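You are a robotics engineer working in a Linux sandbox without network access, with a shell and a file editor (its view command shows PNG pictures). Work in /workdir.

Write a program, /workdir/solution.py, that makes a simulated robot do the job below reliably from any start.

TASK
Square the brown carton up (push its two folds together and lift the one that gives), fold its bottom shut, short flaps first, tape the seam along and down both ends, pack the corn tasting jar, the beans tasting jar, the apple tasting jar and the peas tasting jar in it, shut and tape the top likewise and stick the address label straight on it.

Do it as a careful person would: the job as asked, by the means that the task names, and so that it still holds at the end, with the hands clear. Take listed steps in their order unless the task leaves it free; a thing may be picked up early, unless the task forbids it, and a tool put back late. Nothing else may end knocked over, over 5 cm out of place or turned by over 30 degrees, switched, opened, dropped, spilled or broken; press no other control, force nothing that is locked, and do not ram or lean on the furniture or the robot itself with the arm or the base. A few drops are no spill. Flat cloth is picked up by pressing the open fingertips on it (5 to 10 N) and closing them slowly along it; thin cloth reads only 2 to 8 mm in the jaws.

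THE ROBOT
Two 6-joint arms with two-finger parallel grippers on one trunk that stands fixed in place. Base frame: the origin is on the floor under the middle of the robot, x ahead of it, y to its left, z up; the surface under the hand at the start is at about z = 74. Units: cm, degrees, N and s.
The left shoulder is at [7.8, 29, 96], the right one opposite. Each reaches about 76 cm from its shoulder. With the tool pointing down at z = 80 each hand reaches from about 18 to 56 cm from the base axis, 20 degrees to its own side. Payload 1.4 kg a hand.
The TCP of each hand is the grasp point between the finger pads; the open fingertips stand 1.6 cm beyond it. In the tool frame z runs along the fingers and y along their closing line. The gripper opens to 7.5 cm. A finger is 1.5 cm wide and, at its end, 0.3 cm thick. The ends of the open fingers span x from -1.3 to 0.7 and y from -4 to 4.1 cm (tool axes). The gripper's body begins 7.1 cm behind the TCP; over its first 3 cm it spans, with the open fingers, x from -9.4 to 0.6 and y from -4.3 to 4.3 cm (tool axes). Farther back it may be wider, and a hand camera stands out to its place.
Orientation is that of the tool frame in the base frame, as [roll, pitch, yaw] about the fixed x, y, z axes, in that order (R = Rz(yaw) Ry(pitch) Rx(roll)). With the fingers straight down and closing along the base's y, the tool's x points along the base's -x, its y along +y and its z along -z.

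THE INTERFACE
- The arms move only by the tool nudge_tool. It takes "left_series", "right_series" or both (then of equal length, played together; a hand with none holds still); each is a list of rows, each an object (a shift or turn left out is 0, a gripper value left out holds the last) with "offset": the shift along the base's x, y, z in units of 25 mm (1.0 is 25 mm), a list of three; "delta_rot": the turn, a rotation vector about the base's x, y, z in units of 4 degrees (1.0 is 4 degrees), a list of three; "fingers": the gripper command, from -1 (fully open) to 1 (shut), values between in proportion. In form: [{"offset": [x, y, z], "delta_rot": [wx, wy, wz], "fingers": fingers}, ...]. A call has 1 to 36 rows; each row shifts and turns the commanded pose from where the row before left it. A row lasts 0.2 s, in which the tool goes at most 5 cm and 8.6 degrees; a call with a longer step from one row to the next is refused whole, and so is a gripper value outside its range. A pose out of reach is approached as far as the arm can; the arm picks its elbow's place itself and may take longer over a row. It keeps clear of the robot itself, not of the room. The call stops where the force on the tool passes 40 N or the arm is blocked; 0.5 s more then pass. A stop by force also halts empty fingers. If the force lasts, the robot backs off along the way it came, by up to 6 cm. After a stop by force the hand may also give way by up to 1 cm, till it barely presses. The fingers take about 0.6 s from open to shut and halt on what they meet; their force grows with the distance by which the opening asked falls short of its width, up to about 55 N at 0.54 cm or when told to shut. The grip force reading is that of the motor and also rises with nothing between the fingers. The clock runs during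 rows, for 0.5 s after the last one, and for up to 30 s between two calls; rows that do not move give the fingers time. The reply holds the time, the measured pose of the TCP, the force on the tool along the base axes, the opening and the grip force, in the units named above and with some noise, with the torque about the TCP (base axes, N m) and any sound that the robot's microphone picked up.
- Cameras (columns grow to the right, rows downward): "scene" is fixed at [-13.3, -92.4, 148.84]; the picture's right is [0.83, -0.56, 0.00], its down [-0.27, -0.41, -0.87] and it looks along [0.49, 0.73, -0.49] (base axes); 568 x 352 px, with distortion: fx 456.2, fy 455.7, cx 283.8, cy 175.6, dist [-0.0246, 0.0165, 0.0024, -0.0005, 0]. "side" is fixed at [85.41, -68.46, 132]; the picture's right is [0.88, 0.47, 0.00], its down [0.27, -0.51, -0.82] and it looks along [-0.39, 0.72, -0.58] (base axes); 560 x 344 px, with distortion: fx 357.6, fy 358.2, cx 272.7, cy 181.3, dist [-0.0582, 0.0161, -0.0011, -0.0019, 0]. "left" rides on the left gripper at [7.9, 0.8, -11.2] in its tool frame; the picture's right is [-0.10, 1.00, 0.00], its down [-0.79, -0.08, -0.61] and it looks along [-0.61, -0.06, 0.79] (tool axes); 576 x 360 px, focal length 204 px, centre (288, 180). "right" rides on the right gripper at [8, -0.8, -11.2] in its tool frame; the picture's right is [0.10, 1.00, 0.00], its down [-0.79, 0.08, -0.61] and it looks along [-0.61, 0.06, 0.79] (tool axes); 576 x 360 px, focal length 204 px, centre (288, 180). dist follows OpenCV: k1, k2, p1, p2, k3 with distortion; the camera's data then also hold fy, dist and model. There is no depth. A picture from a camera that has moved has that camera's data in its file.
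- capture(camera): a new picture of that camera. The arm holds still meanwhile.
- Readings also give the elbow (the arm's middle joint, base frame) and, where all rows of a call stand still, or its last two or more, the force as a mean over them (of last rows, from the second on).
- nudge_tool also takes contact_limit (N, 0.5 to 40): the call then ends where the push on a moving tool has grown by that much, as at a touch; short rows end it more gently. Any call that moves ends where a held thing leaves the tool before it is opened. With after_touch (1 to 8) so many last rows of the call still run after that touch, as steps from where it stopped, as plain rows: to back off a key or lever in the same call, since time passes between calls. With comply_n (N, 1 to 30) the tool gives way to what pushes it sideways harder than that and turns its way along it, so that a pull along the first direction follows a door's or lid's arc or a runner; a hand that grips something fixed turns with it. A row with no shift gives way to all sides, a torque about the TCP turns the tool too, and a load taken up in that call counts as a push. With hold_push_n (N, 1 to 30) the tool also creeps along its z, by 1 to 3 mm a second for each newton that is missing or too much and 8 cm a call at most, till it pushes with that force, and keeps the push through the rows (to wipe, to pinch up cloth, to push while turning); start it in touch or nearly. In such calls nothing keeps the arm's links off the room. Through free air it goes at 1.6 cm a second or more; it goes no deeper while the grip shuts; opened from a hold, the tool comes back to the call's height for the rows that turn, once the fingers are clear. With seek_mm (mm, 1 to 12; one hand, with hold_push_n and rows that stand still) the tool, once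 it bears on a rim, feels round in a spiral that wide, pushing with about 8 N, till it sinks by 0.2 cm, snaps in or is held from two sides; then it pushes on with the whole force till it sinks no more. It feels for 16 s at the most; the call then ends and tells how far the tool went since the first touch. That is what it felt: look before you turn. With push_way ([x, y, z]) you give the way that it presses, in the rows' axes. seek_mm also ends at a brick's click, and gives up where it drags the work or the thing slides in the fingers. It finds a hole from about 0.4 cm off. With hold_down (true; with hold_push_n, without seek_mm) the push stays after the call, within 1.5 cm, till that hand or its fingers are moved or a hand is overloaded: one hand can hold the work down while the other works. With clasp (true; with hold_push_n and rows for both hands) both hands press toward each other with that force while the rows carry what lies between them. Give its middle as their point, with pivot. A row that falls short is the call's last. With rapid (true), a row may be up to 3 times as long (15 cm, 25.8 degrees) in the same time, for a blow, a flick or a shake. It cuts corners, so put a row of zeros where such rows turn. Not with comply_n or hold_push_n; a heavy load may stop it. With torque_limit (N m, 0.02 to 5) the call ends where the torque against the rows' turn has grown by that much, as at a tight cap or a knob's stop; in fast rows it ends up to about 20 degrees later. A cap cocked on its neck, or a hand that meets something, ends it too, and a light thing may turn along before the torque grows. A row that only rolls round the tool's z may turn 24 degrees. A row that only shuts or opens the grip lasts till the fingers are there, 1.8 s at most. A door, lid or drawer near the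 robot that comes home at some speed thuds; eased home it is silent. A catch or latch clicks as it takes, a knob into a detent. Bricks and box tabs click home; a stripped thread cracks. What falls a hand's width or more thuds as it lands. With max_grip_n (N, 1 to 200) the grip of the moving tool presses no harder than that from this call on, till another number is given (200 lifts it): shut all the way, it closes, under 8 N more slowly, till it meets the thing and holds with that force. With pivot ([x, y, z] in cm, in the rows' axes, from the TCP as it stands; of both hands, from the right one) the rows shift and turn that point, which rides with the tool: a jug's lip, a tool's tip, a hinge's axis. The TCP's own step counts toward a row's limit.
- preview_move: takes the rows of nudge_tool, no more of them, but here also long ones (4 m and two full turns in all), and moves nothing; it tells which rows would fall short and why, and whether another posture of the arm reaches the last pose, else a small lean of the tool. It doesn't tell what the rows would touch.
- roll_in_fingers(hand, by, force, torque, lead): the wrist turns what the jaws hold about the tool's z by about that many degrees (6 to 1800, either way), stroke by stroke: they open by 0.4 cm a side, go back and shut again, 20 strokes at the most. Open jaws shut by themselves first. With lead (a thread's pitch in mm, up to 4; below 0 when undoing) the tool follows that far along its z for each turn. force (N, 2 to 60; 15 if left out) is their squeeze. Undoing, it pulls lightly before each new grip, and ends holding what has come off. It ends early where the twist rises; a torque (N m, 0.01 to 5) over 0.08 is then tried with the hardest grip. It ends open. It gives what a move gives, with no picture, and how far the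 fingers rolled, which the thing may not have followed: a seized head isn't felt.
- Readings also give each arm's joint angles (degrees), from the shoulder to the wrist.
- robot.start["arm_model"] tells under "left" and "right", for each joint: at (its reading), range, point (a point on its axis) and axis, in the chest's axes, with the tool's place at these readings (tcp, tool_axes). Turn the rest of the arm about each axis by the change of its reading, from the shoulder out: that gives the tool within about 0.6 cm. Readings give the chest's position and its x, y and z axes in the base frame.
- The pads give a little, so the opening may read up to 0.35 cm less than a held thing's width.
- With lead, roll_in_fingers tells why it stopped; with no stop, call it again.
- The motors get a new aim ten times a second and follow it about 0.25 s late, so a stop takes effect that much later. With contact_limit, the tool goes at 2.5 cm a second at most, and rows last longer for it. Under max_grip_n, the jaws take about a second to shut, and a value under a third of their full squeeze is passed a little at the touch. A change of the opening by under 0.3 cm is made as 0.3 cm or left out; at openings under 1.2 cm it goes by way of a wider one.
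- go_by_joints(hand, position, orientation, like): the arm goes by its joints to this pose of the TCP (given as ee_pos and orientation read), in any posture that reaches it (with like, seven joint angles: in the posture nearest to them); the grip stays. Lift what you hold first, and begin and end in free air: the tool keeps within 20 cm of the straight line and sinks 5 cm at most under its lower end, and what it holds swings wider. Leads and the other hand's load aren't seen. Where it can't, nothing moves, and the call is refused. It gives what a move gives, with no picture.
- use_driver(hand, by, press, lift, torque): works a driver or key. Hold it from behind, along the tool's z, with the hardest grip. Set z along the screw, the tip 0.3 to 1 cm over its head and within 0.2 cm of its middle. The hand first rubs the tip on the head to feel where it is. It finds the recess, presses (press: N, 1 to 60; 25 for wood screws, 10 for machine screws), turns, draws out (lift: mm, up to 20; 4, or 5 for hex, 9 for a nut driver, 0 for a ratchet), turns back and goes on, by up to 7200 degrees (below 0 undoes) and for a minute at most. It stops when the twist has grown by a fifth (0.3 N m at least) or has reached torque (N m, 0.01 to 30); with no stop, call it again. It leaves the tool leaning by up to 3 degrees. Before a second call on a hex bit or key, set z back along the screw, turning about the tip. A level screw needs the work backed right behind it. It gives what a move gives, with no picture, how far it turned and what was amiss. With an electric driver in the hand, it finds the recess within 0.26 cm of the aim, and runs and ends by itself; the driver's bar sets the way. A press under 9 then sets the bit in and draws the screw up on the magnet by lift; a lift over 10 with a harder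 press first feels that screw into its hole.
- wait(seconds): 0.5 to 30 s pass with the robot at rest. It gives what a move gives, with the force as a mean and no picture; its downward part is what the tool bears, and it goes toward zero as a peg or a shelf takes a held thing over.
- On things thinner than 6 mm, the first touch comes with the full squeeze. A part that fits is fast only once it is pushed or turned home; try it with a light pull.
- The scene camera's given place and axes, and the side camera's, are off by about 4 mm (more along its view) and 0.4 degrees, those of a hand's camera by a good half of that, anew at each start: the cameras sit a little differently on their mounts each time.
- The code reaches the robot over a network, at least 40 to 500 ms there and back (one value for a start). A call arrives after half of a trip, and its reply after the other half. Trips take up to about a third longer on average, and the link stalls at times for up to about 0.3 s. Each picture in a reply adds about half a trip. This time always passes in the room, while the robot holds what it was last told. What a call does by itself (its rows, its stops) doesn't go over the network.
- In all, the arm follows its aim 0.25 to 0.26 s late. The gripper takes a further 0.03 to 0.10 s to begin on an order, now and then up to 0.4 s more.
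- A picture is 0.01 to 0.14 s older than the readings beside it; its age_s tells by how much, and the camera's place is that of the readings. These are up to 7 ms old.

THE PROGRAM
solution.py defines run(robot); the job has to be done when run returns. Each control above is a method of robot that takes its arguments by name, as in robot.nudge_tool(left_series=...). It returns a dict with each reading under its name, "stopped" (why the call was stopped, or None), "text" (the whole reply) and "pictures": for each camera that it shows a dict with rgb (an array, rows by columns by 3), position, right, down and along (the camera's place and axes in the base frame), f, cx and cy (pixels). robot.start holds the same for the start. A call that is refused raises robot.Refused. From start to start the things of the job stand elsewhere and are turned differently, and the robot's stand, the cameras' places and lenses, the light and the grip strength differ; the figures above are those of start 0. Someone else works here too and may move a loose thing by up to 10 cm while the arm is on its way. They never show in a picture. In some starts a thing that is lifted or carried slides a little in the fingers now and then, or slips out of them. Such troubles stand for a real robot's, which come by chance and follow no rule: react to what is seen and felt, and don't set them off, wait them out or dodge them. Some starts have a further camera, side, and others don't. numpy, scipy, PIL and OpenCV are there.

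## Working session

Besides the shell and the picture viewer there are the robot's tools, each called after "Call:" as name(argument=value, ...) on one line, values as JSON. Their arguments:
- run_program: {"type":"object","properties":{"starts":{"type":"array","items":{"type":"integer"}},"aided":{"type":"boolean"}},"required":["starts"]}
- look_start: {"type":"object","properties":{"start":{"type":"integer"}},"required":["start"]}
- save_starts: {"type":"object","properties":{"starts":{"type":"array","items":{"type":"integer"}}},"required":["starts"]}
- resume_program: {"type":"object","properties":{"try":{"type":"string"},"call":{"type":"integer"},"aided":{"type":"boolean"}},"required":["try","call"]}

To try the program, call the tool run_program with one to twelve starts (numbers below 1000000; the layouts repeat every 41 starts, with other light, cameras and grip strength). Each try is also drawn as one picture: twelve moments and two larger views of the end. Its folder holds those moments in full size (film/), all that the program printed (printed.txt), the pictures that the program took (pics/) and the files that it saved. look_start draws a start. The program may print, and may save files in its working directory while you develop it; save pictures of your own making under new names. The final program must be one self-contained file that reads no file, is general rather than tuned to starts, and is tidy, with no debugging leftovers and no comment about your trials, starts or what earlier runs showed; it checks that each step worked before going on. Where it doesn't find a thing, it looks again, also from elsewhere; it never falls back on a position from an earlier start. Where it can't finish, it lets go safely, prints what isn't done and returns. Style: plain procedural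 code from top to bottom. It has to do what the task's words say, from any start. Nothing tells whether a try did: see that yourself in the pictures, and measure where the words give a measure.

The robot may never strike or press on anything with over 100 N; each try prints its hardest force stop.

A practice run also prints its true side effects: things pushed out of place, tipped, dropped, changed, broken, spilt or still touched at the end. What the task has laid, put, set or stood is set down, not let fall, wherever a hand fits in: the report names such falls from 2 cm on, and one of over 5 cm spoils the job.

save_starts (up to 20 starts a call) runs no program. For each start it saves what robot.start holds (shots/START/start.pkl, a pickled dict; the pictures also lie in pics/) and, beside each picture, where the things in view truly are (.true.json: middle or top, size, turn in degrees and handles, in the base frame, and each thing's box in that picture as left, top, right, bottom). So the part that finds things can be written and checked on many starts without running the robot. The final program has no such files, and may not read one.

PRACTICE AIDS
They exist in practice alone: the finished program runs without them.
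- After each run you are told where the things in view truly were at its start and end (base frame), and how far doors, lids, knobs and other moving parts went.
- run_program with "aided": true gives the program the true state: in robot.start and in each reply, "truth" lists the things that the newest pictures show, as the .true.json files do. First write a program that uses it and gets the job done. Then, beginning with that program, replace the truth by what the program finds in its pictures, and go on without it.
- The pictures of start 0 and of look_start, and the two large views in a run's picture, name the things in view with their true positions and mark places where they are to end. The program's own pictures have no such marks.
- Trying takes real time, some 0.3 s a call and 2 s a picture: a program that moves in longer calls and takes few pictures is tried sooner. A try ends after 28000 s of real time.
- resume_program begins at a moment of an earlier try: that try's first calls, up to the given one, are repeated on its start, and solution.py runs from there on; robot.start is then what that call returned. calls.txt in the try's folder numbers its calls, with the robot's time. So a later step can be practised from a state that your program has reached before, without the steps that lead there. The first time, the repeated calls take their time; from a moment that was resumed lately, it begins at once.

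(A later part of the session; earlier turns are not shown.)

```bash
cd /workdir && cat src/p4_find.py
```

```text
# ---------------------------------------------------------------- finding the things

# Joint angles from which the hands' cameras cover the table with the wrists turned every way.
SURVEY = {
    'left': [(5, 5, 100, 80, 80, 35), (45, 50, 55, 60, 100, 80), (75, -5, 120, 10, 120, 90),
             (60, 5, 130, 60, 125, -50), (40, 15, 130, -25, 95, -70), (5, 0, 120, 10, 55, -90),
             (70, 50, 45, 55, 110, -95), (65, 50, 50, 70, 130, -90), (45, 40, 70, 70, 120, -90),
             (25, 30, 90, 82, 95, -50)],
    'right': [(-25, 0, 125, 50, 55, -50), (-15, 20, 70, 70, 90, -85), (15, 25, 115, 65, 130, -55),
              (35, 35, 75, 80, 130, -80), (60, 0, 95, 80, 115, -105), (60, 30, 110, -20, 125, -95),
              (40, 25, 120, -40, 125, 100), (40, 45, 70, 45, 55, 105), (45, 35, 85, 75, 70, 100),
              (-15, 15, 105, 70, 65, 95)]}
GRAIN = 0.4     # of the grids on which things are searched for


def plan_view(views, middle, reach):
    """A grid on the level round the middle, and the median tone that the views show there, less the table's."""
    axes = [np.arange(-r, r, GRAIN) for r in np.broadcast_to(reach, 2)]
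    grid = middle + np.stack(np.meshgrid(*axes, 0, indexing='ij'), -1)[:, :, 0]
    layers = []
    for view in views:
        pixels, ahead = project(view, grid), depth(view, grid)
        seen = (ahead > 3) & (sample(view['clear'], pixels) > 990) & (unit(view['at'] - grid)[..., 2] > 0.4)
        layers.append(np.where(seen[..., None], sample(view['tone'], pixels) - LINK['wood'][view['camera']], 99))
    layers = np.sort(layers, axis=0)
    count = (layers < 99).sum(0, keepdims=True)
    median = sum(np.take_along_axis(layers, k // 2, 0)[0] for k in (np.maximum(count - 1, 0), count)) / 2
    return grid, np.where(count[0] > 0, median, 0)


def learn_wood(views):
    """Notes the tone that the table has in each camera."""
    LINK['wood'] = {camera: np.zeros(3) for camera in FAULT}
    for camera in LINK['cameras']:
        tone = plan_view([v for v in views if v['camera'] == camera], np.array([50, -10, TABLE]), (18, 50))[1]
        tone = tone[tone.any(-1)]
        redness = np.argsort(tone[:, 1])
        LINK['wood'][camera] = np.median(tone[redness[len(tone) // 2:]], axis=0)


def within(u, v, half_u, half_v):
    return (np.abs(u) < half_u) & (np.abs(v) < half_v)


def carton_shape(shear, flaps):
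    """The carton about its middle, its long side along x; the flaps' folds are given for +z, then for -z."""
    a, b = 9.5 * X, 6.75 * heading(shear)
    corners, edges, faces = [a - b, a + b, b - a, -a - b, a - b], [], []
    for k, (p, q) in enumerate(zip(corners, corners[1:])):
        along, half, count = unit(q - p), HINGE[k % 2], 5 + 2 * (k % 2)
        out = np.cross(along, Z)
        faces.append([p + 0.175 * out - half * Z, q - p, 2 * half * Z])
        edges += [pieces([c + 0.35 * out - half * Z, c + 0.35 * out + half * Z], 3) for c in (p, q)]
        for up, fold in ((Z, flaps[k] * DEG), (-Z, flaps[k + 4] * DEG)):
            reach, skin = FLAP * (np.cos(fold) * up - np.sin(fold) * out), 0.175 * (np.cos(fold) * out + np.sin(fold) * up)
            ends = np.array([p + 0.15 * along, q - 0.15 * along]) + 0.175 * out + half * up
            rim = np.array([ends[0], ends[0] + reach, ends[1] + reach, ends[1]])
            faces.append([ends[0], ends[1] - ends[0], reach])
            edges += [pieces(rim + skin, [3, count, 3]), pieces(rim - skin, [3, count, 3]), pieces(ends + skin, count)]
    return np.concatenate(edges), np.array(faces)


Kind = namedtuple('Kind', 'height sign pattern reach yaws shape boxes')
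KINDS = {
    'flat carton': Kind(
        75.0, lambda light, red, yellow: np.interp(red, [-0.6, -0.4, -0.17, -0.05], [0, 1, 1, -0.5]) * (light > -0.4),
        lambda u, v: (within(u, v, 16.4, 11.2), within(u, v, 18.4, 13.2)), 23, range(-160, 20, 4),
        placed(carton_shape(2, np.zeros(8)), 74.585 * Z, spin(X, 90)), [((0, 0, 74.6), (16.5, 11.4, 0.6))]),
    'board': Kind(
        74.8, lambda light, red, yellow: np.clip(-red, 0.4, 0.9) * (light > -0.6),
        lambda u, v: (within(u, v, 9, 8.5), within(u, v, 11, 10.5)), 16, range(0, 180, 5),
        block((0, 0, 74.4), (9, 8.5, 0.4)), [((0, 0, 74.4), (9, 8.5, 0.4))]),
    'jar': Kind(
        81.0, lambda light, red, yellow: 0.5 * np.clip(light, -0.2, 1) - yellow,
        lambda u, v: (np.hypot(u, v) < 1.8, np.abs(np.hypot(u, v) - 2.5) < 0.4), 4, [0],
        joined([ring(81 * Z, 1.75), ring(81 * Z, 2.15), ring(80.8 * Z, 2.5)]), [((0, 0, 77.5), (2.5, 2.5, 3.5))]),
    'label': Kind(
        81.5, lambda light, red, yellow: light,
        lambda u, v: (within(u, v, 5, 3), within(u - 3, v, 5.5, 5.8)), 11, range(-60, 61, 5),
        joined([block((0, 0, 81.5), (5, 3, 0.01)), block((3.55, 0, 77.6), (5.5, 6, 3.6))]),
        [((3.3, 0, 77.7), (5.9, 6, 3.75))]),
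    'gun': Kind(
        78.8, lambda light, red, yellow: np.clip(red - yellow, 0.3, 1.3),
        lambda u, v: ((np.hypot(u - 3.9, v - 1) < 3.5) | within(u + 9, v + 1.9, 5.5, 1),
                      (np.hypot(u - 3.9, v - 1) < 6.5) | within(u + 9, v + 1.9, 8, 4)), 19, range(-112, 113, 4),
        joined([ring((3.7, 0.9, 79.2), 3.82), ring((3.7, 0.9, 79.2), 5.53), block((-8.8, -1.85, 76.3), (6.45, 1, 2))]),
        [((3.9, 1, 76.9), (5.3, 5.3, 2.9)), ((11, -3, 76.9), (4.4, 3.3, 2.9)), ((-8, -1.9, 76), (7.4, 1.3, 2.2))]),
    'corner': Kind(
        TABLE, lambda light, red, yellow: np.clip(red, -0.6, 0),
        lambda u, v: (within(u - 20, v + 2, 20, 2) | within(u - 2, v + 30, 2, 30),
                      within(u - 18, v, 22, 4) | within(u, v + 28, 4, 32)), 61, range(-14, 15, 2),
        (pieces([(40, 0, TABLE), (0, 0, TABLE), (0, -100, TABLE)], [8, 25]), np.zeros((0, 3, 3))), []),
}


def footing(place):
    """Where a jar's shape begins: lower if it stands off the board."""
    return level(place, -0.8 * ('board' in SOLID and distance(level(place, 74.4), SOLID['board']) > 0))


def shape_at(kind, place):
    return placed(KINDS[kind].shape, footing(place) if kind == 'jar' else level(place, 0), spin(Z, place[2]))


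def search(views, kind, middle, reach, taken=()):
    """Roughly where (x, y, yaw) near the middle the sign of this kind of thing stands out most in its pattern."""
    height, sign, pattern, size, yaws = KINDS[kind][:5]
    grid, tone = plan_view(views, level(middle, height), np.add(reach, size))
    values, rim = sign(*np.moveaxis(tone, -1, 0)).astype(np.float32), int(size / GRAIN)
    cells = grid[:2 * rim + 1, :2 * rim + 1] - grid[rim, rim]
    places = grid[rim:-rim, rim:-rim, :2].reshape(-1, 2)
    barred = sum(norm(places - place[:2]) < 4 for place in taken)
    found = []
    for yaw in yaws:
        inside, around = pattern(cells @ heading(yaw), cells @ heading(yaw + 90))
        around = around & ~inside
        weights = (inside / inside.sum() - around / around.sum()).astype(np.float32)
        match = cv2.matchTemplate(values, weights, cv2.TM_CCORR).ravel() - 9 * barred
        found.append((match.max(), *places[match.argmax()], yaw))
    return np.array(max(found)[1:])


def settle(views, kind, place):
    """Exactly where it lies, and how well its edges agree."""
    spread = [0.6, 0.6, 0 if kind == 'jar' else 3]
    turns = {'flat carton': (0, 180), 'gun': (-9, 0, 9)}.get(kind, (0,))
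    place, score = max((fit(views, lambda x: shape_at(kind, x), place + turn * Z, spread, (1, 0.3)) for turn in turns),
                       key=lambda result: result[1])
    points = shape_at(kind, place)[0].mean(1)
    framed = np.any([(sample(v['clear'], project(v, points)) > 0) & (depth(v, points) > 3) for v in views], axis=0)
    return place, score * min(1, framed.mean() / 0.75) ** 2


def locate(views, kind, middle, reach, taken=(), tries=3):
    """The best fitting of the likeliest few places, and its score."""
    taken, found = list(taken), []
    for _ in range(tries):
        taken.append(search(views, kind, middle, reach, taken))
        found.append(settle(views, kind, taken[-1]))
        if found[-1][1] > 0.36:
            break
    return max(found, key=lambda result: result[1])


def calibrate(views, matches, things):
    """Refines the faults by the edges of things (kind, place) whose sizes and heights are known."""
    def middles(x):
        return np.concatenate([shape_at(kind, place)[0].mean(1) for (kind, _), place in zip(things, x.reshape(-1, 3))])

    def misfit(x):
        points = middles(x)
        off = [(dot(project(v, points[seen]), normal) - found) / v['focus'][0] / DEG for v, seen, normal, found in marks]
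        return np.concatenate([mismatch(views, matches)] + off)

    x = np.concatenate([place for _, place in things])
    for span, tolerances in ((8, (0.8, 0.5, 0.3, 0.3)), (4, (0.3, 0.2, 0.15, 0.15)), (3, (0.15, 0.12, 0.12, 0.12))):
        shape = joined([shape_at(kind, place) for (kind, _), place in zip(things, x.reshape(-1, 3))])
        marks, offsets = [], np.arange(-span, span + 1)
        for view in views:
            seen, normal, strength = profiles(view, shape, span)
            peak = offsets[np.argmax(strength * np.exp(-(offsets / span) ** 2), axis=1)]
            strength = strength * (np.abs(offsets - peak[:, None]) < 2) + 1e-9
            found = dot(project(view, shape[0][seen].mean(1)), normal) + strength @ offsets / strength.sum(1)
            sharp = strength.max(1) > 0.2
            marks.append((view, seen[sharp], normal[sharp], found[sharp]))
        x = adjust(views, misfit, tolerances, x, [1, 1, 3] * len(things))
    return x.reshape(-1, 3)


def placard_box(views, matches):
    """The leaning placard at the back of the table, from the spots on it that two pictures show."""
    at, (a, b) = sight_lines(views, matches)
    across = np.cross(b, np.cross(a, b))
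    spots = at[0] + a * (dot(at[1] - at[0], across) / (dot(a, across) + 1e-9))[:, None] - TABLE * Z
    sure = (np.abs(mismatch(views, matches)) < 0.15) & (norm(across) > 0.15)
    spots = spots[sure & (np.abs(spots - [80, -20, 17]) < [32, 45, 11]).all(1)]
    need(len(spots) > 10, 'the back of the table is not seen')
    found = []
    for yaw in range(-45, 46):
        local = spots @ spin(Z, yaw) @ spin(Y, 31)
        close = np.exp(-((local[:, :1] - local[:, 0]) / 0.6) ** 2)
        found.append((close.sum(1).max(), yaw, local[close[close.sum(1).argmax()] > 0.2]))
    _, yaw, local = max(found)
    axes, (low, high) = spin(Z, yaw) @ spin(Y, 31), np.percentile(local[:, 1], [2, 98])
    plane = np.median(local[:, 0])
    middle = [plane + 3, (low + high) / 2, plane * np.tan(31 * DEG) + 15]
    return box(axes @ middle + TABLE * Z, [3, max(22.5, 41 - (high - low) / 2), 16], axes)


def survey():
    SOLID['table'] = [box([60, 0, TABLE - 10], [60, 120, 10])]
    SOLID['wall'] = [box([50, 48, 100], [80, 10, 60])]
    SOLID['unknown'] = [box([60, 0, 78], [60, 120, 5]), box([80, 0, 90], [22, 120, 18])]
    views = []
    park('right')
    for hand in HANDS:
        for q in SURVEY[hand]:
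            travel(hand, way_at(hand, np.array(q, float), WIDE))
            views.append(look(hand))
        park(hand)
    del SOLID['unknown']
    return views + fixed_views()


def kind_of(name):
    return 'jar' if name in JARS else name


def note(name, place):
    axes = spin(Z, place[2])
    PLACE[name] = np.array(place, float)
    SOLID[name] = [box(level(place, 0) + axes @ middle, half, axes) for middle, half in KINDS[kind_of(name)].boxes]


def name_jars(views, places):
    """The places in the order of JARS: peas are greenest, beans reddest, and corn is yellower than apple."""
    tones = [plan_view(views, level(place, TABLE + 2.5), 1.4)[1].mean((0, 1)) for place in places]
    peas, *rest, beans = sorted(range(4), key=lambda k: tones[k][1])
    apple, corn = sorted(rest, key=lambda k: tones[k][2])
    return [places[k] for k in (corn, beans, apple, peas)]


def find_things(views):
    matches = match_features(views)
    adjust(views, lambda _: mismatch(views, matches), (3, 3, 2, 1.5, 1, 0.7, 0.5, 0.35, 0.25, 0.2) + (0.15,) * 5)
    learn_wood(views)
    things = []
    for kind, middle, reach in (('corner', (23, 54), 20), ('flat carton', (43, -18), 24), ('label', (54, 12), 22),
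                                ('gun', (45, -48), 19), ('board', (37, 16), (16, 22))):
        place, score = locate(views, kind, middle, reach)
        need(score > 0.25 or kind in ('corner', 'board'), 'the %s is not found' % kind)
        things.append((kind, place))
    board, jars = things[-1][1], []
    for _ in JARS:
        place, score = locate(views, 'jar', board, 15, jars, tries=6)
        need(score > 0.2, 'a jar is not found')
        jars.append(place)
    corner, *places = calibrate(views, matches, things + [('jar', place) for place in name_jars(views, jars)])
    for name, place in zip(('flat carton', 'label', 'gun', 'board') + JARS, places):
        note(name, place)
    PLACE['corner'], axes = corner, spin(Z, corner[2])
    SOLID['wall'] = [box(level(corner, 100) + 9 * axes[:, 1], [100, 10, 60], axes)]
    SOLID['placard'] = [placard_box(views, matches)]


def on_table(points):
    """How far the points lie behind the table's front edge."""
    return (points - level(PLACE['corner'], 0)) @ heading(PLACE['corner'][2])


def glance(hand, target, far=28, turn=0):
    """A picture of the target from the hand's camera, from a place so far off and turned round it."""
    ahead, now = bearing(target - SHOULDER[hand]) + turn, AIM[hand]

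    def plan(side, slope, roll):
        R = tool(ahead + side, 72 - slope, roll)
        return [way(target - R @ ([7.9, 0, -11.2] + far * spin(Y, -22) @ Z), R, now.gap if hand in HELD else WIDE)]

    def cost(side, slope, roll):
        return (abs(side) + abs(slope - 55) + abs(roll) / 2) / 100

    best, _ = choose(hand, plan, product((-40, -20, 0, 20, 40), (30, 42, 55, 68), (-40, 0, 40)), solids(), cost,
                     enough=3, other=[AIM[OTHER[hand]]])
    travel(hand, plan(*best)[0])
    return look(hand)


def look_again(name, hand):
    """Finds a thing anew, first from where the hand is, and returns how far it has moved."""
    kind, before = kind_of(name), PLACE[name]
    taken = [PLACE[jar] for jar in JARS if jar != name and jar in PLACE and kind == 'jar']
    views = [look(hand)] + (fixed_views() if kind == 'flat carton' else [])
    for turn in (0, 35, -35, None):
        place, score = settle(views, kind, before)
        if score < 0.36:
            place, score = locate(views, kind, before, 13, taken)
        if score > (0.34 if turn == 0 else 0.28):
            note(name, place)
            return norm((place - before) * [1, 1, 0.2])
        need(turn is not None, 'the %s is lost from sight' % kind)
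        views = [glance(hand, level(before, KINDS[kind].height), 32, turn)] + (fixed_views() if turn == 0 else views)


def approach(hand, plan, moved):
    """Goes to the first waypoint of the plan till a look from there shows its thing unmoved; returns the plan."""
    for _ in range(4):
        travel(hand, plan()[0])
        if moved(hand) < 1.5:
            ways = plan()
            travel(hand, ways[0])
            return ways
    need(False, 'a thing does not stay where it is')


# How the carton may stand: its tilt, the height of its middle and the fold of the flaps at its other end.
STANCES = {'lying': (spin(X, 90), 81.1, 0), 'on legs': (np.eye(3), 85.35, 0),
           'on end': (spin(Y, -90), 83.85, 90), 'upright': (np.eye(3), 78.7, 90)}


def carton_frame(state=None, stance=None):
    """The carton's middle and axes; x runs along its long side, z out of the end that is being worked on."""
    state, stance = CARTON['state'] if state is None else state, stance or CARTON['stance']
    tilt, height, _ = STANCES[stance]
    sunk = 6.75 * (1 - np.sin(state[3] * DEG)) * (stance == 'lying')
    return level(state, height - sunk), spin(Z, state[2]) @ tilt


def carton_model(state):
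    """Once the carton is taped, the tape's edges show instead of the seam."""
    edges, faces = carton_shape(state[3], np.r_[state[4:], [STANCES[CARTON['stance']][2]] * 4])
    if CARTON['taped']:
        seam = np.flatnonzero(np.abs(edges[..., 1]).max(1) < 0.6)
        edges[seam, :, 1] = np.where(seam < len(edges) // 2, 2.4, -2.4)[:, None]
    return placed((edges, faces), *carton_frame(state))


def carton_boxes(state):
    return [box(corner + (a + b) / 2, [norm(a) / 2, norm(b) / 2, 0.2], unit(np.array([a, b, np.cross(a, b)])).T)
            for corner, a, b in carton_model(np.asarray(state, float))[1]]


def note_carton(state, stance=None):
    if stance:
        CARTON.update(stance=stance, taped=False)
    CARTON['state'] = np.array(state, float)
    SOLID['carton'] = carton_boxes(CARTON['state'])


def likeliest_fold(views, state, flap):
    """The flap's angle in the state, unless its rim lies clearly better on the pictures' edges at another."""
    def shape(angle):
        return carton_model(np.where(np.arange(8) == 4 + flap, angle, state))

    def worth(angle):
        edges, faces = shape(angle)
        seen, _, strength = map(np.concatenate, zip(*[profiles(view, (edges[rim], faces), 1) for view in views]))
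        return (lever[rim][seen] @ strength.max(1) + 1.6) / (lever[rim][seen].sum() + 8)

    lever = norm(shape(0)[0].mean(1) - shape(60)[0].mean(1)) / FLAP
    rim, fold = lever > 0.3, state[4 + flap]
    to_beat = max(0.26, *[worth(fold + change) for change in range(-6, 7, 2)]) + 0.1
    return max([(to_beat, fold)] + [(worth(angle), angle) for angle in range(-50, 81, 2) if to_beat < 0.55])[1]


def fit_carton(views, guess, spread, yaws):
    """The carton's state and its score; if the guess fits badly, it is also tried shifted and turned by these yaws."""
    state, score = fit(views, carton_model, guess, spread)
    if score < 0.38:
        starts = [guess + np.r_[r * heading(a) + yaw * Z, np.zeros(5)]
                  for r, step in ((0, 360), (4.5, 60), (9, 36)) for a in range(0, 360, step) for yaw in yaws]
        rough = [fit(views, carton_model, start, np.r_[2, 2, 10, 3, spread[4:]], (1, 0.3)) for start in starts]
        other = fit(views, carton_model, max(rough, key=lambda result: result[1])[0], spread)
        state, score = other if other[1] > score + 0.03 else (state, score)
    folds = [likeliest_fold(views, state, flap) if guess[4 + flap] < 76 else state[4 + flap] for flap in range(4)]
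    if (folds != state[4:]).any():
        other = fit(views, carton_model, np.r_[state[:4], folds], np.minimum(spread, 4))
        state, score = other if other[1] > score else (state, score)
    return state, score


def see_carton(hand, loose=1.0, folds=6, views=None):
    """Measures the carton, which may be loose cm and its folds so many degrees off; returns how far it has moved.

    If the views leave doubt, the hand, unless that is None, looks again from elsewhere.
    """
    before = CARTON['state']
    spread = np.r_[loose, loose, 4 * loose, 2 + 2 * loose, np.broadcast_to(folds, 4) * (not CARTON['taped'])]
    views = views or [glance(hand, carton_frame()[0])] + fixed_views()
    for turn, yaws in ((20, [0]), (-40, [0, -28, 28]), (50, [0, -28, 28, -60, 60]), (None, [0, -15, 15, -45, 45, 90])):
        state, score = fit_carton(views, before, spread, yaws)
        if score > (0.37 if hand and turn == 20 else 0.33 if hand else 0.26):
            note_carton(state)
            return norm(state[:2] - before[:2]) + abs(state[2] - before[2]) / 6
        need(hand and turn, 'the carton is not as it should be')
        views = [glance(hand, carton_frame()[0], 32, turn)] + fixed_views() + views[:1]


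def see_from_here(hand, folds=6):
    return see_carton(hand, 0.7, folds, [look(camera) for camera in HANDS] + fixed_views())


def connect(robot):
    LINK.update(robot=robot, now=robot.start, cameras=list(robot.start['pictures']))
    for hand in HANDS:
        take_as_aim(hand)
```

```bash
cd /workdir && cat src/p1_arm.py
```

```text
"""Makes up the carton, packs the four jars in it, tapes it shut and labels it.

Lengths are in cm, angles in degrees, forces in N and torques in N m.
"""
import re
from collections import namedtuple
from itertools import combinations, product

import cv2
import numpy as np
from scipy.ndimage import gaussian_filter1d, maximum_filter1d
from scipy.sparse.csgraph import dijkstra
from scipy.spatial.transform import Rotation

DEG = np.pi / 180
X, Y, Z = np.eye(3)
TABLE = 74.0
WIDE = 7.5
HINGE = (4.18, 4.57)    # from the carton's middle to the hinges of its short and its long flaps
FLAP = 6.85
JARS = ('corn', 'beans', 'apple', 'peas')
HANDS = ('left', 'right')
SIDE = {'left': -1, 'right': 1}
OTHER = {'left': 'right', 'right': 'left'}
SHOULDER = {'left': np.array([6, 30, 96.0]), 'right': np.array([6, -30, 96.0])}
UPPER_ARM, FOREARM, WRIST, HAND, HAND_OFFSET = 26.405, 25.22, 7.40, 16.63, 4.41
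LOW = np.array([-148, -88, 2, -88, 2, -118.0])
HIGH = np.array([173, 118, 175, 88, 178, 118.0])
SERVO_GIVE = 1 / np.array([5, 5, 5, 0.33, 0.35, 0.21])      # degrees per N m that the readings show
LINK_GIVE = np.array([0.04, 0.04, 0.04, 0.45, 0.5, 0.5])    # degrees per N m that they do not show
PARK = {'left': np.array([6, -10, 115, 55, 90, 0.0]), 'right': np.array([-20, -10, 115, 55, 90, 0.0])}

# A waypoint: the true pose of the TCP, the force and torque that it exerts, and the jaws' opening.
Way = namedtuple('Way', 'p R push gap')

RNG = np.random.default_rng(0)
LINK = {}       # the robot and its newest readings
SENT = {}       # per hand, the pose that the robot was last told
AIM = {}        # per hand, the waypoint that this stands for
HELD = {}       # per hand, the weight and the shape of what it carries
FAULT = {'left': np.zeros(17), 'right': np.zeros(17), 'scene': np.zeros(6), 'side': np.zeros(6)}
PLACE = {}      # where the things are
CARTON = {}     # how the carton stands, and its state: x, y, yaw, corner angle and the open end's four folds
SOLID = {}      # the boxes that they fill


# ---------------------------------------------------------------- geometry

def dot(a, b):
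    return (a * b).sum(-1)


def norm(a):
    return np.sqrt(dot(a, a))


def unit(a):
    return a / (norm(a)[..., None] + 1e-9)


def spin(axis, angle):
    a = np.asarray(angle)[..., None, None] * DEG
    K = np.array([[0, -axis[2], axis[1]], [axis[2], 0, -axis[0]], [-axis[1], axis[0], 0]])
    return np.eye(3) + np.sin(a) * K + (1 - np.cos(a)) * (K @ K)


def heading(yaw):
    return np.array([np.cos(yaw * DEG), np.sin(yaw * DEG), 0])


def bearing(v):
    return np.arctan2(v[1], v[0]) / DEG


def wrap(angle, period=360):
    return (angle + period / 2) % period - period / 2


def level(p, z):
    return np.array([p[0], p[1], z])


def tool(yaw=0, lean=0, roll=0):
    """Fingers down, rolled about the vertical, leaned to point ahead, and headed by yaw."""
    return spin(Z, yaw) @ spin(Y, -lean) @ spin(Z, roll) * [-1, 1, -1]


def way(p, R, gap, force=(0, 0, 0), at=None):
    p = np.asarray(p, float)
    torque = np.zeros(3) if at is None else np.cross(at - p, force) / 100
    return Way(p, R, np.concatenate([force, torque]), gap)


def shifted(w, by=0, gap=None):
    """The waypoint moved, and no longer pushing."""
    return way(w.p + by, w.R, w.gap if gap is None else gap)


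def stack(ways):
    return Way(*[np.array(field, float) for field in zip(*ways)])


# ---------------------------------------------------------------- kinematics

def joints_for(hand, p, R):
    """The joint angles for a pose, and by how many degrees the elbow is short of its full stretch."""
    s, x, z = SIDE[hand], R[..., 0], R[..., 2]
    d = p - HAND * z - HAND_OFFSET * x - SHOULDER[hand]
    out = unit(d * [1, 1, 0])
    across = np.cross(Z, out)
    sideways = dot(z, across)
    flat = unit(z - across * sideways[..., None])
    d = d - WRIST * flat
    r, up = dot(d, out) - 2, d[..., 2]
    span = np.hypot(r, up)
    bend = np.arccos(np.clip((span ** 2 - UPPER_ARM ** 2 - FOREARM ** 2) / (2 * UPPER_ARM * FOREARM), -1, 1))
    lift = np.arctan2(r, up) - np.arctan2(FOREARM * np.sin(bend), UPPER_ARM + FOREARM * np.cos(bend))
    bend = bend + 13.75 * DEG
    pitch = np.arctan2(dot(flat, out), flat[..., 2]) % (2 * np.pi)
    x0 = np.cross(across, flat)
    q = [s * np.arctan2(out[..., 1], out[..., 0]), lift, bend, pitch - lift - bend,
         np.pi / 2 - s * np.arcsin(np.clip(sideways, -1, 1)), s * np.arctan2(dot(x, np.cross(z, x0)), dot(x, x0))]
    return np.stack(q, -1) / DEG, (UPPER_ARM + FOREARM - 0.25 - span) * 8


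def frames(hand, q):
    """The TCP, the tool's axes, and each joint's axis and a point on it."""
    s = SIDE[hand]
    A = spin(Z, s * q[..., 0])
    across = A[..., 1]
    shoulder = SHOULDER[hand] + 2 * A[..., 0]
    elbow = shoulder + UPPER_ARM * (A @ spin(Y, q[..., 1]))[..., 2]
    cuff = elbow + FOREARM * (A @ spin(Y, q[..., 1] + q[..., 2] - 13.75))[..., 2]
    B = A @ spin(Y, q[..., 1] + q[..., 2] + q[..., 3])
    wrist = cuff + WRIST * B[..., 2]
    R = B @ spin(X, s * (q[..., 4] - 90)) @ spin(Z, s * q[..., 5])
    axes = np.stack([s * A[..., 2], across, across, across, s * B[..., 0], s * R[..., 2]], -2)
    points = np.stack([shoulder - 2 * A[..., 0], shoulder, elbow, cuff, wrist, wrist], -2)
    return wrist + HAND * R[..., 2] + HAND_OFFSET * R[..., 0], R, axes, points


def joint_torques(hand, q, push):
    """The joint torques that go into the push and into carrying what the hand holds."""
    p, R, axes, points = frames(hand, q)
    force, torque = push[..., :3], push[..., 3:]
    if hand in HELD:
        weight = HELD[hand]['weight'] * Z
        force, torque = force + weight, torque + np.cross(R @ HELD[hand]['middle'], weight) / 100
    return dot(axes, np.cross(p[..., None, :] - points, force[..., None, :]) / 100 + torque[..., None, :])


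def misreading(hand, q, fault):
    """True minus read joint angles: the encoders' offsets and the sag under the arm's own weight."""
    _, R, axes, points = frames(hand, q)
    middles = (points[..., 1:5, :] + points[..., 2:6, :]) / 2
    middles = np.concatenate([middles, (points[..., 5, :] + 7 * R[..., 2])[..., None, :]], -2)
    borne = np.triu(np.ones((6, 6)))[:, 1:] * [11.8, 9.8, 4.4, 3.4, 5.9]
    torque = dot(axes, np.cross(borne @ middles - borne.sum(1)[:, None] * points, -Z)) / 100
    give = np.array([0, 0.04, 0.02, 0.5, 1.3, 0]) + fault[..., 15:17] @ np.eye(6)[3:5]
    return fault[..., :6] + give * torque


def commanded(hand, w):
    """For waypoints: the joint angles to ask for, the true ones, and the degrees left to the arm's limits."""
    q, stretch = joints_for(hand, w.p - FAULT[hand][12:15], w.R)
    asked = q - misreading(hand, q, FAULT[hand]) + (SERVO_GIVE + LINK_GIVE) * joint_torques(hand, q, w.push)
    spare = np.minimum(np.minimum(asked, q) - LOW, HIGH - np.maximum(asked, q)).min(-1)
    return asked, q, np.minimum(spare, stretch)


def reading(hand, name):
    return np.array(LINK['now'][hand + '_' + name], float)


def read_pose(hand):
    return reading(hand, 'ee_pos'), Rotation.from_euler('xyz', reading(hand, 'orientation'), degrees=True).as_matrix()


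def true_joints(hand):
    q = joints_for(hand, *read_pose(hand))[0]
    strain = (joints_for(hand, *SENT[hand])[0] - q) / SERVO_GIVE
    return q + misreading(hand, q, FAULT[hand]) - LINK_GIVE * strain


def way_at(hand, q, gap):
    p, R = frames(hand, q)[:2]
    return way(p + FAULT[hand][12:15], R, gap)


def here(hand):
    """Where the hand truly is."""
    return way_at(hand, true_joints(hand), AIM[hand].gap if hand in AIM else WIDE)


def take_as_aim(hand):
    SENT[hand] = read_pose(hand)
    AIM[hand] = here(hand)


# ---------------------------------------------------------------- clearance

FINGER_BALLS = [(-0.3, 0.2, 0.9, 0.7), (-0.6, 0.3, -0.5, 1.0), (-0.2, 0.6, -2.2, 0.8), (-3.4, 0.6, -2.2, 1.1),
                (-0.3, 1.0, -4.2, 1.1), (-2.8, 1.0, -4.2, 1.2), (-5.4, 1.0, -4.2, 1.2), (-0.6, 1.3, -6.2, 1.3),
                (-4.4, 1.3, -6.2, 1.3), (-7.6, 1.3, -6.2, 1.3)]
# Balls that fill the hand, fingertips first: centre in the tool's axes, radius, and the finger they ride on.
HAND_BALLS = np.array([(x, s * y, z, r, s) for x, y, z, r in FINGER_BALLS for s in (1, -1)]
                      + [(x, y, -8.6, 1.6, 0) for x in (-0.9, -4.4, -7.9) for y in (-3, 0, 3)]
                      + [(-4.4, 0, -12.5, 3.3, 0), (-4.4, 0, -16.6, 3.8, 0), (2, 0, -11.2, 0.9, 0),
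                         (5, 0, -11.2, 1.1, 0), (7.9, 0, -11.2, 2.0, 0)])


def box(middle, half, axes=np.eye(3)):
    return np.asarray(middle, float), np.asarray(half, float), axes


BODY = [box([4, 0, 82], [12.2, 44, 5.6]), box([-4, 0, 115], [3.5, 3.5, 30])]


def solids(*without):
    return [b for name, boxes in SOLID.items() if name not in without for b in boxes]


def distance(points, boxes):
    least = np.full(points.shape[:-1], 99.0)
    for middle, half, axes in boxes:
        e = np.abs((points - middle) @ axes) - half
        least = np.minimum(least, norm(np.maximum(e, 0)) + np.minimum(e.max(-1), 0))
    return least


def arm_balls(hand, q, gap):
    """Centres and radii of balls that fill the hand, its load and the arm, and their room to the robot."""
    p, R, axes, points = frames(hand, q)
    balls = np.concatenate([HAND_BALLS, HELD[hand]['balls']]) if hand in HELD else HAND_BALLS
    local = balls[:, :3] + np.asarray(gap)[..., None, None] / 2 * balls[:, 4:] * Y
    tip = p[..., None, :] + local @ np.swapaxes(R, -1, -2)
    shoulder, elbow, cuff, wrist = (points[..., k:k + 1, :] for k in (1, 2, 3, 4))
    upper = shoulder + (elbow - shoulder) * np.linspace(-0.2, 0.8, 6)[:, None]
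    own = (norm(tip[..., None, :] - upper[..., None, :5, :]).min(-1) - balls[:, 3] - 4).min(-1)
    crook = elbow + 6 * unit(np.cross(cuff - elbow, axes[..., 1:2, :]))
    forearm = cuff + (crook - cuff) * np.linspace(0, 1, 5)[:, None]
    centres = np.concatenate([tip, wrist - 6 * SIDE[hand] * axes[..., 4:5, :], forearm, elbow, upper[..., 2:, :]], -2)
    radii = np.r_[balls[:, 3], [3.8] * 11]
    own = np.minimum(own, (distance(centres, BODY) - radii).min(-1))
    return centres + FAULT[hand][12:15], radii, own


def between(a, b):
    """The room between the two arms' balls; the robot keeps its thick links farther apart than its hands."""
    (ca, ra), (cb, rb) = ((centres, radii + 1.5 * (radii > 3.5)) for centres, radii, *_ in (a, b))
    square = dot(ca, ca)[..., :, None] + dot(cb, cb)[..., None, :] - 2 * ca @ np.swapaxes(cb, -1, -2)
    return (np.sqrt(np.maximum(square, 0)) - ra[:, None] - rb).min((-1, -2))


def room(hand, plans, boxes, near=(), other=None, tips=4):
    """For each plan (a list of waypoints), the least room that it leaves; five degrees of joint range count as 1.

    The fingertips may touch the boxes in near, which holds a list of them for each waypoint or one for all;
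    other holds the other hand's waypoints.
    """
    w = stack([stack(plan) for plan in plans])
    _, q, spare = commanded(hand, w)
    centres, radii, own = arm_balls(hand, q, w.gap)
    least = np.minimum(np.minimum(spare / 5, own), (distance(centres, boxes) - radii).min(-1))
    for k, touched in enumerate(near):
        part = slice(None) if len(near) == 1 else k
        gaps = distance(centres[:, part, tips:], touched) - radii[tips:]
        least[:, part] = np.minimum(least[:, part], gaps.min(-1) + 0.8)
    if other is not None:
        o = stack(other)
        theirs = arm_balls(OTHER[hand], commanded(OTHER[hand], o)[1], o.gap)
        least = np.minimum(least, between((centres, radii), theirs) - 0.8)
    return least.min(1)


def choose(hand, plan, options, boxes, cost=None, enough=1.5, **around):
    """The option whose plan leaves enough room at the least cost, and the room that it leaves."""
    options = list(options)
    rooms = np.concatenate([room(hand, [plan(*o) for o in options[k:k + 200]], boxes, **around)
                            for k in range(0, len(options), 200)])
    costs = np.array([cost(*o) for o in options]) if cost else 0
    best = np.argmax(np.minimum(rooms, enough) + 0.05 * rooms - costs)
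    return options[best], rooms[best]


# ---------------------------------------------------------------- motion

class Slip(RuntimeError):
    """A thing has slipped out of the hand that held it."""


def need(condition, trouble):
    if not condition:
        raise RuntimeError(trouble)


def blend(a, b, count):
    turn = Rotation.from_matrix(b.R @ a.R.T).as_rotvec()
    return [Way(a.p + t * (b.p - a.p), Rotation.from_rotvec(t * turn).as_matrix() @ a.R,
                a.push + t * (b.push - a.push), b.gap) for t in np.arange(1, count + 1) / count]


def strides(p, R):
    turns = Rotation.from_matrix(R[1:] @ np.swapaxes(R[:-1], 1, 2)).as_rotvec(degrees=True)
    return np.diff(p, axis=0), turns


def send(tracks, jolts=1, **limits):
    """Plays one waypoint a row for each hand, going on after so many stops; True if it does not get to the end."""
    poses, finer = {}, 1
    for hand, track in tracks.items():
        asked, _, spare = commanded(hand, stack(track))
        need(spare.min() > -6, 'a place is out of the %s hand\'s reach' % hand)
        p, R = frames(hand, np.clip(asked, LOW, HIGH))[:2]
        poses[hand] = np.concatenate([[SENT[hand][0]], p]), np.concatenate([[SENT[hand][1]], R])
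        shifts, turns = strides(*poses[hand])
        finer = max(finer, int(max(norm(shifts).max() / 4.9, norm(turns).max() / 8.5)) + 1)
    count = max(1, 36 // finer)
    for first in range(0, len(track), count):
        series = {}
        for hand, (p, R) in poses.items():
            p, R, part = p[first:first + count + 1], R[first:first + count + 1], tracks[hand][first:first + count]
            series[hand + '_series'] = [
                {'offset': (shift / 2.5 / finer).tolist(), 'delta_rot': (turn / 4 / finer).tolist(),
                 'fingers': float(1 - 2 * w.gap / WIDE)}
                for shift, turn, w in zip(*strides(p, R), part) for _ in range(finer)]
            SENT[hand], AIM[hand] = (p[-1], R[-1]), part[-1]
        reply = LINK['now'] = LINK['robot'].nudge_tool(**series, **limits)
        stopped, barred = reply['stopped'], 'would meet' in reply['text']
        short = max(norm(read_pose(hand)[0] - SENT[hand][0]) for hand in tracks)
        for hand in tracks:
            if stopped or barred or hand + ' hand out of reach' in reply['text']:
                take_as_aim(hand)
        if any(reading(hand, 'grip_width') < 0.7 * held['width'] - 0.08 for hand, held in HELD.items()):
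            raise Slip('a thing has slipped out of the fingers')
        if stopped and jolts > 0 and ('left the tool' in stopped or not any(hand in HELD for hand in tracks)):
            done = first + (int(re.search(r'row (\d+)', stopped + ' row 1').group(1)) - 1) // finer
            return send({hand: track[done:] for hand, track in tracks.items()}, jolts - 1, **limits)
        if stopped or barred and short > 2.5:
            return True
    return False


def move(ways, step=3.0, turn=7.5):
    """Moves the hands straight through their waypoints, which they reach at the same moments."""
    tracks = {hand: [AIM[hand]] for hand in ways}
    for targets in zip(*ways.values()):
        count = 1
        for hand, target in zip(ways, targets):
            shift, angle = strides(*frames(hand, commanded(hand, stack([tracks[hand][-1], target]))[0])[:2])
            count = max(count, int(np.ceil(max(norm(shift[0]) / step, norm(angle[0]) / turn))))
        for hand, target in zip(ways, targets):
            tracks[hand] += blend(tracks[hand][-1], target, count)
    need(not send({hand: track[1:] for hand, track in tracks.items()}), 'a move was cut short')


def go(hand, *ways, **pace):
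    move({hand: ways}, **pace)


def set_jaws(hand, gap, rows=3, **limits):
    """Opens or shuts the jaws and returns their opening."""
    send({hand: [AIM[hand]._replace(gap=gap)] * rows}, **limits)
    return float(reading(hand, 'grip_width'))


def gap_on_way(hand, q, goal):
    """The jaws keep their opening for the first half of a way."""
    p = frames(hand, q)[0] + FAULT[hand][12:15]
    return np.where(norm(p - AIM[hand].p) < norm(p - goal.p) - 0.1, AIM[hand].gap, goal.gap)


def route(hand, goal, boxes):
    """Joint angles to pass on a free way to the goal, found on a random roadmap; None if there is none."""
    ends = commanded(hand, stack([AIM[hand], goal]))[1]
    theirs = arm_balls(OTHER[hand], true_joints(OTHER[hand]), AIM[OTHER[hand]].gap)
    end_points = frames(hand, ends)[0]
    lever = np.array([0.7, 0.7, 0.6, 0.4, 0.35, 0.25])

    def free(q):
        centres, radii, own = arm_balls(hand, q, gap_on_way(hand, q, goal))
        around = np.minimum((distance(centres, boxes) - radii).min(-1), between((centres, radii), theirs) - 1)
        return np.minimum(around, own)

    def spare(q):
        wanted = (end_room + 0.15 * norm(frames(hand, q)[0][:, None] - end_points)).min(1)
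        return free(q) - np.minimum(wanted, 2) + 0.3

    end_room = free(ends)
    if between(arm_balls(hand, ends[1], goal.gap), theirs) < 0.5:
        return None
    for count, spread in ((0, 0), (80, 12), (160, 22), (240, 35)):
        t = np.clip(RNG.uniform(-0.4, 1.4, (count, 1)), 0, 1)
        scatter = RNG.normal(0, spread, (count, 6)) * RNG.uniform(0.2, 1.2, (count, 1))
        extra = np.clip(ends[0] + t * (ends[1] - ends[0]) + scatter, LOW + [6, 6, 28, 6, 6, 6], HIGH - 6)
        nodes = np.concatenate([ends, extra[spare(extra) > 0][:70]]) if count else ends
        length = norm((nodes[:, None] - nodes) * lever) + 3
        checked = np.zeros(length.shape, bool)
        for _ in range(250):
            total, before = dijkstra(length, indices=1, return_predecessors=True)
            if not np.isfinite(total[0]):
                break
            path = [0]
            while path[-1] != 1:
                path.append(before[path[-1]])
            for a, b in zip(path, path[1:]):
                if not checked[a, b] and spare(np.linspace(nodes[a], nodes[b], int(length[a, b] / 1.5))).min() < 0:
                    length[a, b] = length[b, a] = 0
                    break
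                checked[a, b] = checked[b, a] = True
            else:
                return nodes[path]
    return None


def travel(hand, goal, without=(), step=4.2, turn=7.5):
    """Takes the hand through free air to the goal, round everything that is known."""
    need(commanded(hand, goal)[2] > -4, 'a place is out of the %s hand\'s reach' % hand)
    path, other = route(hand, goal, solids(*without)), OTHER[hand]
    if path is None and not AIM[other].push.any() and norm(AIM[other].p - way_at(other, PARK[other], 0).p) > 2:
        park(other)
        path = route(hand, goal, solids(*without))
    need(path is not None, 'the %s hand finds no free way' % hand)
    track = []
    for a, b in zip(path, path[1:]):
        shifts, turns = strides(*frames(hand, np.linspace(a, b, 21))[:2])
        rows = np.r_[0, np.cumsum(np.maximum(norm(shifts) / step, norm(turns) / turn) + 1e-6)]
        times = np.interp(np.linspace(0, rows[-1], int(rows[-1]) + 2)[1:], rows, np.linspace(0, 1, 21))
        track += [way_at(hand, q, gap_on_way(hand, q, goal)) for q in a + np.outer(times, b - a)]
    need(not send({hand: track}), 'a move was cut short')
    if hand not in HELD and norm(read_pose(hand)[0] - SENT[hand][0]) > 0.7:
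        take_as_aim(hand)
    if norm(AIM[hand].p - goal.p) > 0.3:
        go(hand, goal)


def park(hand):
    travel(hand, way_at(hand, PARK[hand], AIM[hand].gap))


def hold(hand, w, weight, middle, centres, radius):
    """Notes what the hand has taken: its weight and balls that fill it, as they lie with the hand at waypoint w."""
    local = (np.asarray(centres) - w.p) @ w.R
    HELD[hand] = {'home': w, 'weight': weight, 'middle': (middle - w.p) @ w.R, 'width': reading(hand, 'grip_width'),
                  'balls': np.c_[local, np.broadcast_to(radius, len(local)), np.zeros(len(local))]}


def dropped(yaw=0):
    """After a slip: where (x, y, yaw) the thing should have landed, if it was taken with this yaw."""
    hand, held = HELD.popitem()
    take_as_aim(hand)
    p, R = AIM[hand][:2]
    return level(p + R @ held['middle'], bearing(R @ held['home'].R.T @ heading(yaw)))


def pause(seconds):
    count = int(np.ceil(seconds / 30))
    for _ in range(count):
        LINK['now'] = LINK['robot'].wait(seconds=seconds / count)


def heard(sound):
    return sum(line.count(sound) for line in LINK['now']['text'].split('\n') if line.startswith('heard'))
```

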